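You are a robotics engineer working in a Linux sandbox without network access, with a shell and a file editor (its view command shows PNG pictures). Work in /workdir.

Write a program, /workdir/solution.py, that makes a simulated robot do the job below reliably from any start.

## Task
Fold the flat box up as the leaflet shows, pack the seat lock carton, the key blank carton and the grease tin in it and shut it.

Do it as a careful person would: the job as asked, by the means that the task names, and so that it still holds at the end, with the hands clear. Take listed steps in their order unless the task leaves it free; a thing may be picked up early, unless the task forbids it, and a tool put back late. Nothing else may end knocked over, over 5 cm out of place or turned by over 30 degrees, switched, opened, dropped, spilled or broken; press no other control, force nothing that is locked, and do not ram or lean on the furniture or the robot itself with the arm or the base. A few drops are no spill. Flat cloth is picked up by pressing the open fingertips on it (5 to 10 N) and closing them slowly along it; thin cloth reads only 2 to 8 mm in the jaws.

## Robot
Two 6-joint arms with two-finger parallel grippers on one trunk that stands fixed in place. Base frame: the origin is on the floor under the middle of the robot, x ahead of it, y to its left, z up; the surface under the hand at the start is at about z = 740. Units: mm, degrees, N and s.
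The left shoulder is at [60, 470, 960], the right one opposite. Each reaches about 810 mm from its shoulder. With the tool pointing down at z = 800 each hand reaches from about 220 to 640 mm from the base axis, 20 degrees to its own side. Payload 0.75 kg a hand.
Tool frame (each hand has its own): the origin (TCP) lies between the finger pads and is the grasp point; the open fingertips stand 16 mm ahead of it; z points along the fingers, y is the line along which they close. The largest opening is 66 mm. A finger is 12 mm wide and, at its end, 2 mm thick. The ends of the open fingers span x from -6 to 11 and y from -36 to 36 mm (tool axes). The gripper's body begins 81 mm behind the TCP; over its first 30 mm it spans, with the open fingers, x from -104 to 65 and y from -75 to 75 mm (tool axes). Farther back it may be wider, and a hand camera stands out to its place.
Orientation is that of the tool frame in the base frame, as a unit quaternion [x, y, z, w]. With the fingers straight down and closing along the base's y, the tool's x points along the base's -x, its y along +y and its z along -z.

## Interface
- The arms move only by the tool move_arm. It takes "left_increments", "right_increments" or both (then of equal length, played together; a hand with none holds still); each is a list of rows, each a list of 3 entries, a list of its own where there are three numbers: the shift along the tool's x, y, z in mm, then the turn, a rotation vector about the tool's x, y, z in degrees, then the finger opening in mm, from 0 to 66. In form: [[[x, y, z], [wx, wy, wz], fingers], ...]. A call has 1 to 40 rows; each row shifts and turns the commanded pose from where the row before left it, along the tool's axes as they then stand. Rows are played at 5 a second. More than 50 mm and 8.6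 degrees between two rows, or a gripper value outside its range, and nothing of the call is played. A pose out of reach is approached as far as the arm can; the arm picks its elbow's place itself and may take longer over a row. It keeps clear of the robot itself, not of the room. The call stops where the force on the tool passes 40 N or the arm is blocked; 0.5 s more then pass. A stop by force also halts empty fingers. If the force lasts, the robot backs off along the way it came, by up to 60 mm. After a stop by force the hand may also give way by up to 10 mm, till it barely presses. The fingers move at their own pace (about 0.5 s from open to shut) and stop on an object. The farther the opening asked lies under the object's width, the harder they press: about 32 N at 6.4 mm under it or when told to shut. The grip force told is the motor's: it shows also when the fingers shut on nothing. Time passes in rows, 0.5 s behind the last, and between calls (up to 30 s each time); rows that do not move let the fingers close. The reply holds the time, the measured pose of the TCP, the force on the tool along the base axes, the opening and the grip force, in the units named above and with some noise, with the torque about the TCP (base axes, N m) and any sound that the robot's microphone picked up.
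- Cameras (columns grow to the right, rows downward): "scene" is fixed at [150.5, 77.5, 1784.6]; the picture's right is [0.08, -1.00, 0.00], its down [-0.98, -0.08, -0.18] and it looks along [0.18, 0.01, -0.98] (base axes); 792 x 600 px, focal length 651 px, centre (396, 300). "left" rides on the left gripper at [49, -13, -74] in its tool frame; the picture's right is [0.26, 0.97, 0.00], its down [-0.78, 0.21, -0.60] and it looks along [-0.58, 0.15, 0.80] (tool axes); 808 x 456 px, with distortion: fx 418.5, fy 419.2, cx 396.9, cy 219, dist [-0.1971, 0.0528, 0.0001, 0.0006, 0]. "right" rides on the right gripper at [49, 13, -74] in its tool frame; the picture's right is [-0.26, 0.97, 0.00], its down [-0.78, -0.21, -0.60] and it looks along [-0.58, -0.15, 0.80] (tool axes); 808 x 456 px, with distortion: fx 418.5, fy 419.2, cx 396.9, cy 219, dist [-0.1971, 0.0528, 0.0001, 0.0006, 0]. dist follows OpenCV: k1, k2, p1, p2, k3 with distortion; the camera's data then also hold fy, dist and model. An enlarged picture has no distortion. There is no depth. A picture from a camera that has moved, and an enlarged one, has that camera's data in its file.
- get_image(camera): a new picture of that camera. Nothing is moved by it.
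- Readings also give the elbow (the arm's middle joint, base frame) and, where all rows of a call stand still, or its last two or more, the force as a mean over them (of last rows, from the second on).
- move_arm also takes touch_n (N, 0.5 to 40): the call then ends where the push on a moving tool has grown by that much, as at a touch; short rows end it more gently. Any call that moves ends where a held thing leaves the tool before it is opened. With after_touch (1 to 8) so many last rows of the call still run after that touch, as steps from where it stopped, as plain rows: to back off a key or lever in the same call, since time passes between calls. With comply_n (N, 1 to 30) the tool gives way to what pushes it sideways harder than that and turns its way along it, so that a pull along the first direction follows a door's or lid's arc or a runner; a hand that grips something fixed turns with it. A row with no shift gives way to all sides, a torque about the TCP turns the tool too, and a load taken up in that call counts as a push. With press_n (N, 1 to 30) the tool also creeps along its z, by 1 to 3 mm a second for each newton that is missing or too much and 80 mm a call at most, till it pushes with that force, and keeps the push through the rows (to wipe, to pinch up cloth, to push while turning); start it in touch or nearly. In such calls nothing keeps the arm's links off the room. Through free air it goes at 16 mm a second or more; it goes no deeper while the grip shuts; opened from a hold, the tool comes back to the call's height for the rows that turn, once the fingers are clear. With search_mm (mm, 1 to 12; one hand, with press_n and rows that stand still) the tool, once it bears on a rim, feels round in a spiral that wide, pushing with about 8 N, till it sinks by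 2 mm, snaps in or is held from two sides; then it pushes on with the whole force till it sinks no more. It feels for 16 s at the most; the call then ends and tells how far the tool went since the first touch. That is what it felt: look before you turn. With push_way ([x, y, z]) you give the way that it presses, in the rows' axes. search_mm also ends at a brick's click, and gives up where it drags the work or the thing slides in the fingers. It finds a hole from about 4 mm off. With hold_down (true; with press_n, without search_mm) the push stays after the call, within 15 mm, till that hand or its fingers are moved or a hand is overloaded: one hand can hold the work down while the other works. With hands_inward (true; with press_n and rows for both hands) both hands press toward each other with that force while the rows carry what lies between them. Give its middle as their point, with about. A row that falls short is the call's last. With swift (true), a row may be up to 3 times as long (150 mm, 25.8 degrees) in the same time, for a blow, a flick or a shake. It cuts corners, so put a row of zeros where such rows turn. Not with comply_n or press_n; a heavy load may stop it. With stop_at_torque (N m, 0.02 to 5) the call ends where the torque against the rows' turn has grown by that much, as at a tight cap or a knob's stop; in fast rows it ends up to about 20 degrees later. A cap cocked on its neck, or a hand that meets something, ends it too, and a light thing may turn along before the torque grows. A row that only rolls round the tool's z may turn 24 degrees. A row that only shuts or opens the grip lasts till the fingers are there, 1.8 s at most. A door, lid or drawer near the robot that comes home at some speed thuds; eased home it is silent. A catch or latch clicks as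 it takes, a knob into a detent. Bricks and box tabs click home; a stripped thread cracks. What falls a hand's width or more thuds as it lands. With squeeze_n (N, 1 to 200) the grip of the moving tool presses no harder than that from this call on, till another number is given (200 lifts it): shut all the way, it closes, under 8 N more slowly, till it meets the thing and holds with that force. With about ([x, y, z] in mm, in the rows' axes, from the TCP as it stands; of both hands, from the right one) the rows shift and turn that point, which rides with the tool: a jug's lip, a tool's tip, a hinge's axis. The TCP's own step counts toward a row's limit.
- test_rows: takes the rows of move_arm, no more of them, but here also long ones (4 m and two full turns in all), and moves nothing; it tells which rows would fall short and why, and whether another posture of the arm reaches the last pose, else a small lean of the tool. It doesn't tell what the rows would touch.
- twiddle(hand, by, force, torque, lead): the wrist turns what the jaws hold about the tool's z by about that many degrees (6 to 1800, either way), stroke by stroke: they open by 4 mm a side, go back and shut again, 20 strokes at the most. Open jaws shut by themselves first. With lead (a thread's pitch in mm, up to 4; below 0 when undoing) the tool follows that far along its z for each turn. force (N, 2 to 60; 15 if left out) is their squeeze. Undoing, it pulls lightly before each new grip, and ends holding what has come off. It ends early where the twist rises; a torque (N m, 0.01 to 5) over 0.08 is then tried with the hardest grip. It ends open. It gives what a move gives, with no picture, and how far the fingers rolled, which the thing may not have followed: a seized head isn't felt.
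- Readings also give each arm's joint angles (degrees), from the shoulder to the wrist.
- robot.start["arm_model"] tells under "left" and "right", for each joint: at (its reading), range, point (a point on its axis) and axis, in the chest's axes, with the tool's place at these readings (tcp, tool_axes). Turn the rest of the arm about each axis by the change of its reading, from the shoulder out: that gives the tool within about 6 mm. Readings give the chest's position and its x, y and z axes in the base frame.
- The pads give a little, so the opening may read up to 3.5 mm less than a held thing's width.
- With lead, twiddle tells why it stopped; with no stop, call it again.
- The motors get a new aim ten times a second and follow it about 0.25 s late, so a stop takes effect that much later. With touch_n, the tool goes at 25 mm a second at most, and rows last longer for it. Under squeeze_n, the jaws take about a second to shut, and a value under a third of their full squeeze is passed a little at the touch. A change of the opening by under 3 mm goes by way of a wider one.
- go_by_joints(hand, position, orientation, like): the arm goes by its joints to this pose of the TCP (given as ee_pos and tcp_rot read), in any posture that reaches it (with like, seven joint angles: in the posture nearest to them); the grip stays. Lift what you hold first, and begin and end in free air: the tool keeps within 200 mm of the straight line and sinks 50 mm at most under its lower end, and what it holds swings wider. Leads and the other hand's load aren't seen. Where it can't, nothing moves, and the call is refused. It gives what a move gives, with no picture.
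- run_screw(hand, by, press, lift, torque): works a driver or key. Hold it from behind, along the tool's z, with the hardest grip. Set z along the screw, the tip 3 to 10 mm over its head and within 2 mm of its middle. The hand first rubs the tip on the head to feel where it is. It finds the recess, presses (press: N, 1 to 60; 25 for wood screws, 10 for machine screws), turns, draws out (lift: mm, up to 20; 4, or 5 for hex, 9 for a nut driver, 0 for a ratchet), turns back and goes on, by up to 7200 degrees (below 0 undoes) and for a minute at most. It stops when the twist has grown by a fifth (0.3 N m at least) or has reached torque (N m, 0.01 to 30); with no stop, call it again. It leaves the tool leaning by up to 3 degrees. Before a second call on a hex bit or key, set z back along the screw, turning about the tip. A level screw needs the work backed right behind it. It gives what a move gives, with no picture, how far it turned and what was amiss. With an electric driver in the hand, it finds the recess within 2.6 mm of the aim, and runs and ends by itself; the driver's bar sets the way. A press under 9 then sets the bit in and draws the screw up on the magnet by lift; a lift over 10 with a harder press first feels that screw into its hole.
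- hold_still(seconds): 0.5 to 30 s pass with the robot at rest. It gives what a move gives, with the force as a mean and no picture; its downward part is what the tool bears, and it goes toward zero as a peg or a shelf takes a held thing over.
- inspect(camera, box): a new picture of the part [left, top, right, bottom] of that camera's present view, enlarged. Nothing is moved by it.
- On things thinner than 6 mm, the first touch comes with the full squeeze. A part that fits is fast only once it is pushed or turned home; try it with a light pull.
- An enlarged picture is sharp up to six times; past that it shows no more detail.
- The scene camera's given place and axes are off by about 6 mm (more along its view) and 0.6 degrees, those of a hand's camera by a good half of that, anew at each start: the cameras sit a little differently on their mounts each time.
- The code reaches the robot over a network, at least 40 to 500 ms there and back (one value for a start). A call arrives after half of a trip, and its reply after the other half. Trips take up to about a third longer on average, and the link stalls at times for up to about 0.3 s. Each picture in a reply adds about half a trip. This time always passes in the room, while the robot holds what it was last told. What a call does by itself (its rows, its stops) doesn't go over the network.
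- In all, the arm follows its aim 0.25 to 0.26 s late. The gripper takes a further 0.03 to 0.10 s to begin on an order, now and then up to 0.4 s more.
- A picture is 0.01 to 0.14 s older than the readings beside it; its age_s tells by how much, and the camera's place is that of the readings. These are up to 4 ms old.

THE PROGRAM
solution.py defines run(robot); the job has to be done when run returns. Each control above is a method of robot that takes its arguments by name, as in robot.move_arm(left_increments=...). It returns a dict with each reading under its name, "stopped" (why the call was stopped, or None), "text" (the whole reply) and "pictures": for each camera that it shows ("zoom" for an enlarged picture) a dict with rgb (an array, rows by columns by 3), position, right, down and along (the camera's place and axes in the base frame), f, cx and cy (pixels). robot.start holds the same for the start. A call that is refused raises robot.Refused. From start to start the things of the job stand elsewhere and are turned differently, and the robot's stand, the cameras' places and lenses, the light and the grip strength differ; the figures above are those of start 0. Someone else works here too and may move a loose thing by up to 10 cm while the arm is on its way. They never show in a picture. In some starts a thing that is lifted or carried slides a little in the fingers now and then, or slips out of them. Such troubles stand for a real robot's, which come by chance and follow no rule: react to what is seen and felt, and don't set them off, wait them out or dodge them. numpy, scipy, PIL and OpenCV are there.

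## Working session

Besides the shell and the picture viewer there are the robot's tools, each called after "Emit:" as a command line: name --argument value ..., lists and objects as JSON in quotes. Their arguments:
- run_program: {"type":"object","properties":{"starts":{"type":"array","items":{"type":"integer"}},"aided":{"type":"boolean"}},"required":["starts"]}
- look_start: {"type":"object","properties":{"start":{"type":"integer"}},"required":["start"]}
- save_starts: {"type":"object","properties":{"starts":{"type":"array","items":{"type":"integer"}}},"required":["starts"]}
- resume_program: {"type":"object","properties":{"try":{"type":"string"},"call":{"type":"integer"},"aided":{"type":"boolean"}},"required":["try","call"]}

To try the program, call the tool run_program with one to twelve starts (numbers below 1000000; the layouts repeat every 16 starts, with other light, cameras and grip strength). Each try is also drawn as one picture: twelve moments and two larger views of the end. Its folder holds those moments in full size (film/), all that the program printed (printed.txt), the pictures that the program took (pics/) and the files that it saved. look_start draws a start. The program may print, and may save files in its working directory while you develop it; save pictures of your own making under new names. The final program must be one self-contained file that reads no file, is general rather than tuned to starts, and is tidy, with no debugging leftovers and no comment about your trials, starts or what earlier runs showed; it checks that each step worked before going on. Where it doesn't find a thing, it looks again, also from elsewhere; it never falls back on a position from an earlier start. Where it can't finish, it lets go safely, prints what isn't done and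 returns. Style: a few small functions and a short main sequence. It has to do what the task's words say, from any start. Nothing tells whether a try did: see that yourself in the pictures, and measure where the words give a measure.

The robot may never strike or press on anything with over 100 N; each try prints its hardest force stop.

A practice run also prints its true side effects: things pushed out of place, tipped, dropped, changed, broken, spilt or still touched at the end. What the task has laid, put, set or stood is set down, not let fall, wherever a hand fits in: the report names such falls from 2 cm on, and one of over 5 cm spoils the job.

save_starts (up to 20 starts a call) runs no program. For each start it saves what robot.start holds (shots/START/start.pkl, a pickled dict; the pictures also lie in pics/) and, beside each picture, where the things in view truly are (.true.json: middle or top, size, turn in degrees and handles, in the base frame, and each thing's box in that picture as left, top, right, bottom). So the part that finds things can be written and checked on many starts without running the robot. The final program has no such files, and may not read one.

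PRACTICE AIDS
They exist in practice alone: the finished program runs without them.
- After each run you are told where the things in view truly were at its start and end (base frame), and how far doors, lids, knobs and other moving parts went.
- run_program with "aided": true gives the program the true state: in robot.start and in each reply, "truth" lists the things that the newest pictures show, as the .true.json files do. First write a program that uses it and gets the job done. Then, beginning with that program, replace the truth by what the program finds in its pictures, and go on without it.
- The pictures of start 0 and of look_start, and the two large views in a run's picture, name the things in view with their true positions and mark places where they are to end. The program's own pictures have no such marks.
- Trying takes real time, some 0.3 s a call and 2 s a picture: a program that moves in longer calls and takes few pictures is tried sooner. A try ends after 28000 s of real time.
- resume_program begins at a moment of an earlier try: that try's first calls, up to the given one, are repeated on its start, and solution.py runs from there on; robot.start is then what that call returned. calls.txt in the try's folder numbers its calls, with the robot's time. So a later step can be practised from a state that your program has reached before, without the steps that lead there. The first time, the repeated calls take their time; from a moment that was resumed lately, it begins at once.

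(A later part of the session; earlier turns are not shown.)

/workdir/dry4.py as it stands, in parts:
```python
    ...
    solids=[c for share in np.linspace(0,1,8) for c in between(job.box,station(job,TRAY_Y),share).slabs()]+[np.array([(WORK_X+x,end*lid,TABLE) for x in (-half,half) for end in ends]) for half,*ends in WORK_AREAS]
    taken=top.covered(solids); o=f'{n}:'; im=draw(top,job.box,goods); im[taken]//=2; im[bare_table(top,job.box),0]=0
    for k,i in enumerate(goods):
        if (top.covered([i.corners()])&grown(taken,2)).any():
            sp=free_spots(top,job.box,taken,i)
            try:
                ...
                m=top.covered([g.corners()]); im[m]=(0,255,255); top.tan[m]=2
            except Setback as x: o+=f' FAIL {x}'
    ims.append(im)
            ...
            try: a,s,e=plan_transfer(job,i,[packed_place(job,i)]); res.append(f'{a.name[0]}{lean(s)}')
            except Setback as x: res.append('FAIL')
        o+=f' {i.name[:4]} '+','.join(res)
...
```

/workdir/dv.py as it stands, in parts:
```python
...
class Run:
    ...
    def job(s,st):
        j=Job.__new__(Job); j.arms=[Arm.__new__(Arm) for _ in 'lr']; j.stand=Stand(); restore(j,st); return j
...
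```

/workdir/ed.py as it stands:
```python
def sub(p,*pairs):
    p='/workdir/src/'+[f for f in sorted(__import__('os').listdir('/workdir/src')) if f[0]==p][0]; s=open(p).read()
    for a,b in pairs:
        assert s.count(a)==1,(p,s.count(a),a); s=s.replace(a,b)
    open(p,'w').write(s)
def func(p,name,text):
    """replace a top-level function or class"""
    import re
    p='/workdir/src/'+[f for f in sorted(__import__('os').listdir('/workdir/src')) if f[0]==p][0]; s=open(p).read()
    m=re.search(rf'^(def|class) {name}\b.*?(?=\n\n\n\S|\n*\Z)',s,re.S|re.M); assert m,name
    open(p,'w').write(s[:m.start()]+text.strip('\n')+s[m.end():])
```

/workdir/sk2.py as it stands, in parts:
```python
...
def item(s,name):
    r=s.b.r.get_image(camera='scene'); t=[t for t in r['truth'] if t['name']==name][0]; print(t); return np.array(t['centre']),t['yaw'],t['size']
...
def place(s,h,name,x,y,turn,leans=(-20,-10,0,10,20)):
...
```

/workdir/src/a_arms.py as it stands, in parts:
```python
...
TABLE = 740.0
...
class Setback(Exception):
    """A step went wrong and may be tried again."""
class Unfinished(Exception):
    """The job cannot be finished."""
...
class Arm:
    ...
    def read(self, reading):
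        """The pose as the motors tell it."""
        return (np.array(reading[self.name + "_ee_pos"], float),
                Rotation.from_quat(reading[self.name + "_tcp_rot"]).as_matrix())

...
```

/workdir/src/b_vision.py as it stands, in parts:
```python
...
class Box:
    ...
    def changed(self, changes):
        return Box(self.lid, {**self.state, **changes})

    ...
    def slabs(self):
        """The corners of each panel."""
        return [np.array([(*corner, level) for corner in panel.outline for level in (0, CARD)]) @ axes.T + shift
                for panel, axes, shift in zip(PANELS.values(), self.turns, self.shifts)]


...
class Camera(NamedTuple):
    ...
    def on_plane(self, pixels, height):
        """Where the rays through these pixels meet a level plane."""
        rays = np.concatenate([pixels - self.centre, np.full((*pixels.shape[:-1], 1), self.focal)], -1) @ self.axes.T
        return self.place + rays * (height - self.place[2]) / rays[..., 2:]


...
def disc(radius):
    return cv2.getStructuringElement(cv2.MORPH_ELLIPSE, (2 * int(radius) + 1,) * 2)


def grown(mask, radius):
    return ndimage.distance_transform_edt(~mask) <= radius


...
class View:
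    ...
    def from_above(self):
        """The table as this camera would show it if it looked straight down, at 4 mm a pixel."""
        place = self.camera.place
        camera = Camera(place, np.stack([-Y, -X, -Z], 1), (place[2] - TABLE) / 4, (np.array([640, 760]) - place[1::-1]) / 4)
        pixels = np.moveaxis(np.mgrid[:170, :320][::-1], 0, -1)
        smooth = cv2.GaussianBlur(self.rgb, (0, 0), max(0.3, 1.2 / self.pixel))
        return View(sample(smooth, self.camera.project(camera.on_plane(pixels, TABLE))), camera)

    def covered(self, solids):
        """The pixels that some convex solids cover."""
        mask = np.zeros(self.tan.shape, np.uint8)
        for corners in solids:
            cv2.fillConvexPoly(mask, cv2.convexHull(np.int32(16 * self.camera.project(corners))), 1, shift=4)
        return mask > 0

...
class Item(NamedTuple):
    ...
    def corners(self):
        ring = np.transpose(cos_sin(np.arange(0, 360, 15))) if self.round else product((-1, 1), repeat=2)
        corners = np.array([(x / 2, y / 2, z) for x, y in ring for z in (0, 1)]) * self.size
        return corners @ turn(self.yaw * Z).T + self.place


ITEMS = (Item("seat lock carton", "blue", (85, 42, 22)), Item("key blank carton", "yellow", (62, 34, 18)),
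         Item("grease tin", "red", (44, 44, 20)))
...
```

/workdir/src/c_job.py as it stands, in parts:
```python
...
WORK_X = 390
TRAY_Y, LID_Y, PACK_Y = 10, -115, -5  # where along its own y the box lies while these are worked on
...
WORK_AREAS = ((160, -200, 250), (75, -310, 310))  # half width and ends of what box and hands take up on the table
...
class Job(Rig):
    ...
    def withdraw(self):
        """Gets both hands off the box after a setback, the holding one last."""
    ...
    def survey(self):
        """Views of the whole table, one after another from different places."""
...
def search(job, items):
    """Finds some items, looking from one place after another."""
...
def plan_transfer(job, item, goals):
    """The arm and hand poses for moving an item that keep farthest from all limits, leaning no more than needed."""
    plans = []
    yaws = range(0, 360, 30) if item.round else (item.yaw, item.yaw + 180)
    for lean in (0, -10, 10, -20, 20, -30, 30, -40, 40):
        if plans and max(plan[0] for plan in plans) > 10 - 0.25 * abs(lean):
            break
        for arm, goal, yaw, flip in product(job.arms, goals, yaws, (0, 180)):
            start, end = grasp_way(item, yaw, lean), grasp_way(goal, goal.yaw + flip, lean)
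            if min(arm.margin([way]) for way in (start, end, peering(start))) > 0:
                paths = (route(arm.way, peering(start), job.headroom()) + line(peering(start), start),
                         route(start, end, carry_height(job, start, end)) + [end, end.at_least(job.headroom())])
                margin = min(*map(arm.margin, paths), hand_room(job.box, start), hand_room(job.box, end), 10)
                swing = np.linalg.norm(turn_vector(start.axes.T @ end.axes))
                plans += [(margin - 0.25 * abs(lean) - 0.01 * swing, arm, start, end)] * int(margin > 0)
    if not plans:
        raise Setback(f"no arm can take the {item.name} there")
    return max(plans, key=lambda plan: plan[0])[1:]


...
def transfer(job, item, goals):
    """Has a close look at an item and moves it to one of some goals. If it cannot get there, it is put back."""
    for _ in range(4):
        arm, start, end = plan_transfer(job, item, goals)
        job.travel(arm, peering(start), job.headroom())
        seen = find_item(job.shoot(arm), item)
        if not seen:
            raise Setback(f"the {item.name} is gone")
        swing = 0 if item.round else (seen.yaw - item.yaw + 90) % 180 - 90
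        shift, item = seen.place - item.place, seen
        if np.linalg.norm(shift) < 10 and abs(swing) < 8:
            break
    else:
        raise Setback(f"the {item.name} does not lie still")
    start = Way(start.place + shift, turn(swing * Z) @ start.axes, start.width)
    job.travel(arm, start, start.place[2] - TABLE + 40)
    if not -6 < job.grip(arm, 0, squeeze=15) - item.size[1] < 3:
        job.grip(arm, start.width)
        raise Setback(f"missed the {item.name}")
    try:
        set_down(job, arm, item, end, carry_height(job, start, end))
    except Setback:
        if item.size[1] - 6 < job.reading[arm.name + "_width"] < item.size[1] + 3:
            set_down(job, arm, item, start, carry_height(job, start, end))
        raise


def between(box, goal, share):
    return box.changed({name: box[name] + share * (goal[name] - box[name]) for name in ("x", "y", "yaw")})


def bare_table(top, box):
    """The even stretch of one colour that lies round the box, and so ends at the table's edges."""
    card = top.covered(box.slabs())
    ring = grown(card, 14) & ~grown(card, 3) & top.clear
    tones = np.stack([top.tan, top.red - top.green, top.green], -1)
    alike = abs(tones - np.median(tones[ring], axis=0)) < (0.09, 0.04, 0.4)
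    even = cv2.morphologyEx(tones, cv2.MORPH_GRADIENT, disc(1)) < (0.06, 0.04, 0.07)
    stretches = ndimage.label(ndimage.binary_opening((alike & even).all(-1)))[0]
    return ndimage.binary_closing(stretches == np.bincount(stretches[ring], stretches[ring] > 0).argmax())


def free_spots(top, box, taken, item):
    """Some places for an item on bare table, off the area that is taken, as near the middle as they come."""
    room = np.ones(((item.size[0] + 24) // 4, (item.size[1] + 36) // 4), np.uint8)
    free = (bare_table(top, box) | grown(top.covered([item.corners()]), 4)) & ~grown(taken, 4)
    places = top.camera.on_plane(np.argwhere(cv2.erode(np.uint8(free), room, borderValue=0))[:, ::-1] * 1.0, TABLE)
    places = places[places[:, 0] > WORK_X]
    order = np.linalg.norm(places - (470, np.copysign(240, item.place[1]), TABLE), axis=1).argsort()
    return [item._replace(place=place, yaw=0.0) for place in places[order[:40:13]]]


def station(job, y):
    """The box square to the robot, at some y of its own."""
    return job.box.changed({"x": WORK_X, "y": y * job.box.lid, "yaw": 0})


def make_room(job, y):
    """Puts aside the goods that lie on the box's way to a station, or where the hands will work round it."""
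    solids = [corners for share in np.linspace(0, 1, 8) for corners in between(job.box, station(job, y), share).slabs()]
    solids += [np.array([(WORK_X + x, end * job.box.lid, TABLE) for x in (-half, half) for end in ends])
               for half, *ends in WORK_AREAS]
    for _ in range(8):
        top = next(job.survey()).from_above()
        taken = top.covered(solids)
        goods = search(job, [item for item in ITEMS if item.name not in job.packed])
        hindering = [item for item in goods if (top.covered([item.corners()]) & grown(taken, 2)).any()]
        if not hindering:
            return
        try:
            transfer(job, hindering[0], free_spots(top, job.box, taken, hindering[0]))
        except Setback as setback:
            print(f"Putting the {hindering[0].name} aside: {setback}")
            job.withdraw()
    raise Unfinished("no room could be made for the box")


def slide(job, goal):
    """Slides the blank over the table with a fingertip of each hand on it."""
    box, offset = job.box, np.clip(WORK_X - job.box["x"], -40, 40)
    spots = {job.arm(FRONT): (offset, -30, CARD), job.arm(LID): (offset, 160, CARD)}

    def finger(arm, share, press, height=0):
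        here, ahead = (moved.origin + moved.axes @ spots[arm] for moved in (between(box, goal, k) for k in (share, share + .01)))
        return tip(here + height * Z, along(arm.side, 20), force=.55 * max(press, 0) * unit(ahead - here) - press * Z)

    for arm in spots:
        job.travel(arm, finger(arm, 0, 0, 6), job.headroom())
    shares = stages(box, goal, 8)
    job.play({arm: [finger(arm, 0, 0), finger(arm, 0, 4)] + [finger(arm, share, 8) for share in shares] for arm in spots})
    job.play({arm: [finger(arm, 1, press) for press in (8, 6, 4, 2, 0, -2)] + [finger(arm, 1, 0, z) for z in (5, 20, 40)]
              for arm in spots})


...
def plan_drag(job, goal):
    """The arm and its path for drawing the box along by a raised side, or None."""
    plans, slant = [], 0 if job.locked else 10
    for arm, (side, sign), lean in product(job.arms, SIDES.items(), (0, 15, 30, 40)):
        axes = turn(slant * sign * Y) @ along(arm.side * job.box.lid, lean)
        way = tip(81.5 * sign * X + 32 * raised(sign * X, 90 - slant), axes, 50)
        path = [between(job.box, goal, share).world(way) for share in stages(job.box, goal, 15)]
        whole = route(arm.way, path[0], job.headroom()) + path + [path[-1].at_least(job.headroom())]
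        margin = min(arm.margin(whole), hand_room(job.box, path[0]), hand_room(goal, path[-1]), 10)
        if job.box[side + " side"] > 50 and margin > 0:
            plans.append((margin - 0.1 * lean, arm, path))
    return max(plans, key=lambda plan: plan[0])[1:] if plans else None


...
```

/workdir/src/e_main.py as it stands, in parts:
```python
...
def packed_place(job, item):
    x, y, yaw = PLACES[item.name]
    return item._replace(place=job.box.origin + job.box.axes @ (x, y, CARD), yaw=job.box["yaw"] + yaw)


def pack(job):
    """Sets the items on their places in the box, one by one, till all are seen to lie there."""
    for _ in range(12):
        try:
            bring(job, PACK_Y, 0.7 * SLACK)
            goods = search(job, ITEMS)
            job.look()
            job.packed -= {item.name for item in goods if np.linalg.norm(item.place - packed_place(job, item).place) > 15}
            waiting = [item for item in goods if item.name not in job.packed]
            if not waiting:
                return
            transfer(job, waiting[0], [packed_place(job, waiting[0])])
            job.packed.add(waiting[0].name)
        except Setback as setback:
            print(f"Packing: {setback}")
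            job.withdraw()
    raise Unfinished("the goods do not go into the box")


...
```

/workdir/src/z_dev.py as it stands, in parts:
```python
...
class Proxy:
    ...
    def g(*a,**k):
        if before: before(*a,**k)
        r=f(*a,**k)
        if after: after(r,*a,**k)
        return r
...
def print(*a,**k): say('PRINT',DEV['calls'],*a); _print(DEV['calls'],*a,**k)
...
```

View /workdir/pics/m.png

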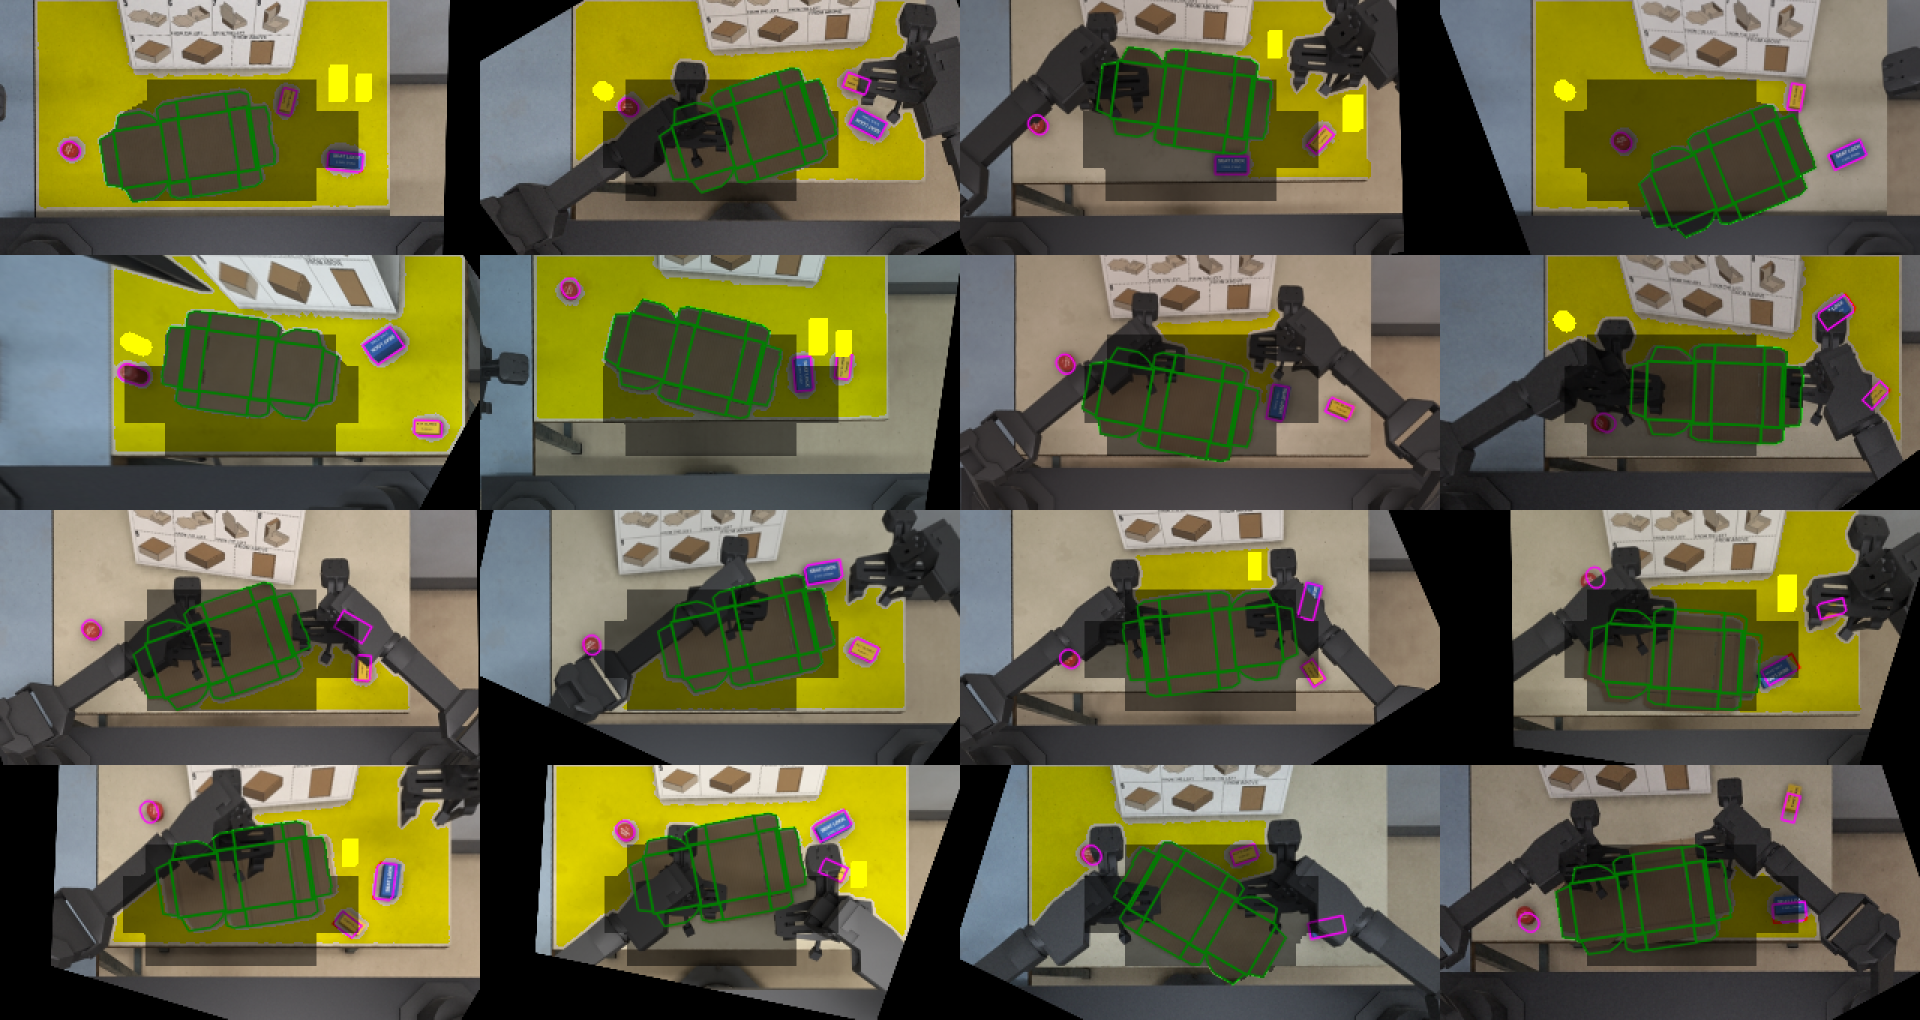

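```bash
cd /workdir; python3 - <<'E'
from ed import *
func('c','bare_table','''
def bare_table(top, things):
    """The even stretches of the table's colour that lie round some things, and so end at the table's edges."""
    rings = [grown(thing, 14) & ~grown(thing, 3) & top.clear for thing in map(top.covered, things)]
    tones = np.stack([top.tan, top.red - top.green, top.green], -1)
    alike = abs(tones - np.median(tones[np.any(rings, 0)], axis=0)) < (0.09, 0.04, 0.4)
    even = cv2.morphologyEx(tones, cv2.MORPH_GRADIENT, disc(1)) < (0.06, 0.04, 0.07)
    stretches = ndimage.label(ndimage.binary_opening((alike & even).all(-1)))[0]
    chosen = [np.bincount(stretches[ring & (stretches > 0)], minlength=1).argmax() for ring in rings]
    return ndimage.binary_closing(np.isin(stretches, chosen) & (stretches > 0))
''')
func('c','free_spots','''
def station(job, y):
    """The box square to the robot, at some y of its own."""
    return job.box.changed({"x": WORK_X, "y": y * job.box.lid, "yaw": 0})


def work_area(job, top, y):
    """What the box covers on its way to a station, and what the hands take up round it."""
    solids = [corners for share in np.linspace(0, 1, 8) for corners in between(job.box, station(job, y), share).slabs()]
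    return top.covered(solids + [np.array([(WORK_X + x, end * job.box.lid, TABLE) for x in (-half, half) for end in ends])
                                 for half, *ends in WORK_AREAS])


def free_spots(job, top, item, y):
    """Some places for an item on bare table, off the work area, as near the middle as they come."""
    free = bare_table(top, (job.box.slabs(), [item.corners()])) | grown(top.covered([item.corners()]), 4)
    room = np.ones(((item.size[0] + 24) // 4, (item.size[1] + 36) // 4), np.uint8)
    fits = cv2.erode(np.uint8(free & ~grown(work_area(job, top, y), 4)), room, borderValue=0)
    places = top.camera.on_plane(np.argwhere(fits)[:, ::-1].astype(float), TABLE)
    places = places[places[:, 0] > WORK_X]
    order = np.linalg.norm(places - (450, np.copysign(270, item.place[1]), TABLE), axis=1).argsort()
    return [item._replace(place=place, yaw=0.0) for place in places[order[:40:13]]]
''')
s=open('src/c_job.py').read(); i=s.rindex('def station'); j=s.index('def slide')
s=s[:i]+'''def make_room(job, y):
    """Puts aside the goods that lie in the work area."""
    for _ in range(8):
        top = next(job.survey()).from_above()
        taken = grown(work_area(job, top, y), 2)
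        goods = search(job, [item for item in ITEMS if item.name not in job.packed])
        hindering = [item for item in goods if (top.covered([item.corners()]) & taken).any()]
        if not hindering:
            return
        try:
            transfer(job, hindering[0], free_spots(job, top, hindering[0], y))
        except Setback as setback:
            print(f"Putting the {hindering[0].name} aside: {setback}")
            job.withdraw()
    raise Unfinished("no room could be made for the box")


'''+s[j:]
open('src/c_job.py','w').write(s)
sub('c',("""    if not plans:
        raise Setback(f"no arm can take the {item.name} there")
    return max(plans, key=lambda plan: plan[0])[1:]
""","""    return max(plans, key=lambda plan: plan[0])[1:] if plans else None
"""),
("""        arm, start, end = plan_transfer(job, item, goals)
""","""        plan = plan_transfer(job, item, goals)
        if not plan:
            raise Setback(f"no arm can take the {item.name} there")
        arm, start, end = plan
"""),
('''leaning no more than needed."""''','''or None."""'''))
sub('e',("""            transfer(job, waiting[0], [packed_place(job, waiting[0])])
            job.packed.add(waiting[0].name)
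""","""            item, goals = waiting[0], [packed_place(job, waiting[0])]
            if plan_transfer(job, item, goals):
                transfer(job, item, goals)
                job.packed.add(item.name)
            else:
                transfer(job, item, free_spots(job, next(job.survey()).from_above(), item, PACK_Y))
"""))
s=open('dry4.py').read().replace("free_spots(top,job.box,taken,i)","free_spots(job,top,i,TRAY_Y)").replace("im[bare_table(top,job.box),0]=0","im[bare_table(top,[job.box.slabs()]+[[g.corners()] for g in goods]),0]=0").replace("except Setback as x: o+=f' FAIL {x}'","except TypeError as x: o+=f' FAIL{i.name[:4]}'").replace("except Setback as x: res","except TypeError as x: res")
open('dry4.py','w').write(s)
E
time python3 dry4.py | cut -c1-150
```

```text
0: seat->[ 536. -272.] r0 key ->[ 524. -340.] r0 | seat r20,r20,r20,r20,r20 key  r10,r20,r10,r10,r10 grea l10,l10,l10,l0,l10 drag r0 x308
1: grea->[516. 308.] l0 | seat r20,r20,r20,r20,r20 key  r10,r20,r10,r10,r10 grea l10,l10,l10,l0,l10 drag r0 x308
2: seat->[ 452. -400.] r0 key ->[ 640. -196.] r30 | seat r20,r20,r20,r20,r10 key  r20,r20,r20,r20,r20 grea l10,l10,l10,l0,l10 drag r0 x308
3: key ->[ 444. -376.] r0 grea->[516. 304.] l0 | seat r20,r20,r20,r20,r20 key  r10,r10,r10,r10,r10 grea l10,l10,l10,l0,l10 drag r0 x308
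4: grea->[516. 268.] l0 | seat r0,r0,r0,r0,r0 key  r20,r30,r20,r30,r20 grea l0,l0,l0,l0,l0 drag l0 x308
5: seat->[ 540. -256.] r0 key ->[ 524. -324.] r0 | seat r20,r20,r20,r20,r20 key  r10,r20,r10,r10,r10 grea l10,l10,l10,l10,l10 drag r0 x308
6: FAILseat | seat r20,r20,r20,r20,r20 key  r10,r20,r10,r10,r10 grea l10,l10,l10,l0,l10 drag r0 x308
7: grea->[580. 304.] l0 | seat r20,r20,r20,r20,r20 key  r10,r10,r10,r10,r10 grea l10,l10,l10,l0,l10 drag r0 x308
8: FAILseat FAILkey  | seat r20,r20,r20,r20,r20 key  r10,r10,r10,r10,r10 grea l10,l10,l10,l0,l10 drag r0 x308
9: seat->[ 624. -280.] r10 | seat r20,r20,r20,r20,r20 key  r10,r20,r10,r10,r10 grea l10,l10,l10,l0,l10 drag r0 x308
10: seat->[ 528. -384.] r0 key ->[ 608. -144.] r30 | seat r0,r10,r0,r0,r0 key  r20,FAIL,r20,FAIL,r20 grea l0,l0,l0,l0,l0 drag l0 x308
11: seat->[ 536. -280.] r0 grea->[540. 352.] l0 | seat r20,r20,r20,r20,r20 key  r10,r20,r10,r10,r10 grea l10,l10,l10,l0,l10 drag r0 x308
12: key ->[ 524. -288.] r0 | seat r20,r20,r20,r20,r10 key  r10,r20,r10,r10,r10 grea l10,l10,l10,l10,l10 drag r0 x308
13: key ->[ 464. -364.] r0 | seat r20,r20,r20,r20,r20 key  r10,r10,r10,r10,r10 grea l10,l10,l10,l0,l10 drag r0 x308
14: FAILseat FAILkey  | seat r0,r0,r0,r0,r0 key  FAIL,FAIL,FAIL,FAIL,FAIL grea l0,l0,l0,l0,l0 drag l0 x308
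15: FAILseat | seat r20,r20,r20,r20,r20 key  r20,r20,r20,r20,r20 grea l10,l10,l10,l0,l10 drag r0 x308
real	0m30.217s
user	0m30.280s
sys	0m0.151s
```

View /workdir/pics/m.png

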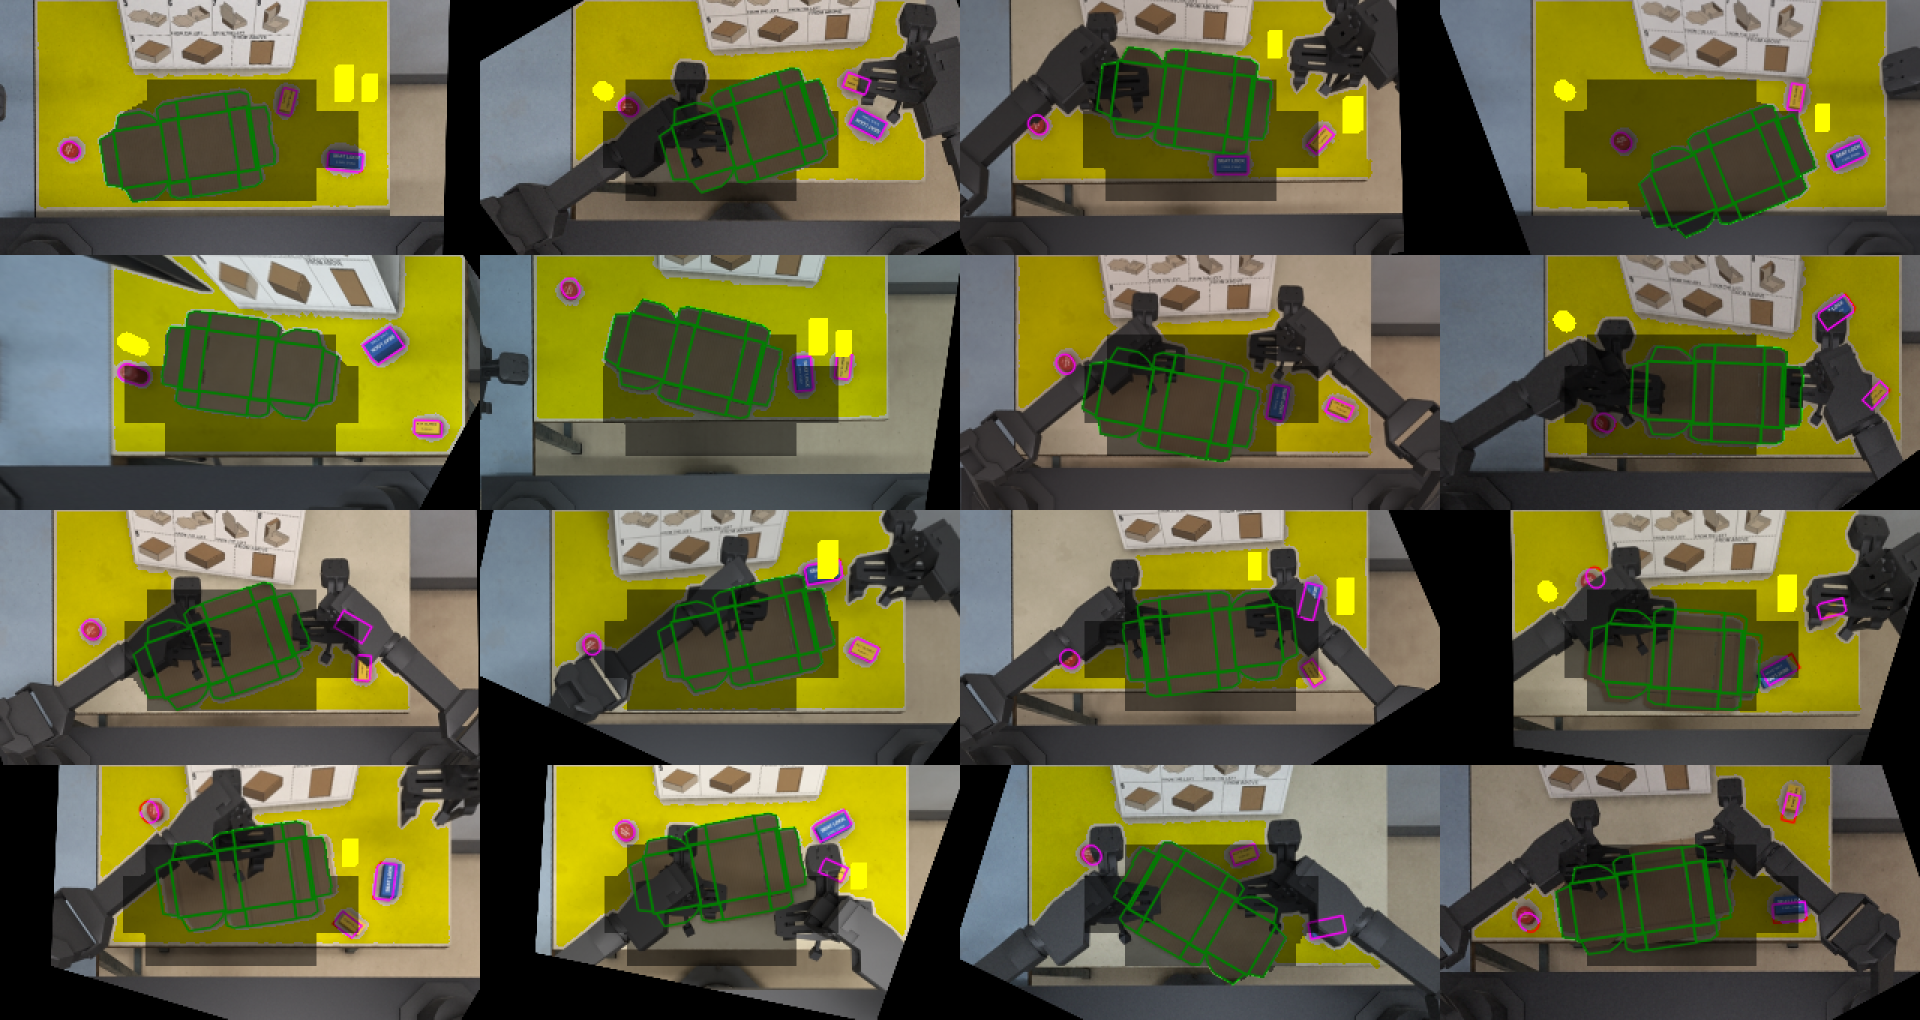

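```bash
cd /workdir
./build dev peek=curl_front,lock_front,shut_lid && python3 -m pyflakes solution.py 2>/dev/null | head; python3 -c "import ast;ast.parse(open('solution.py').read())"
```

```text
(no output)
```

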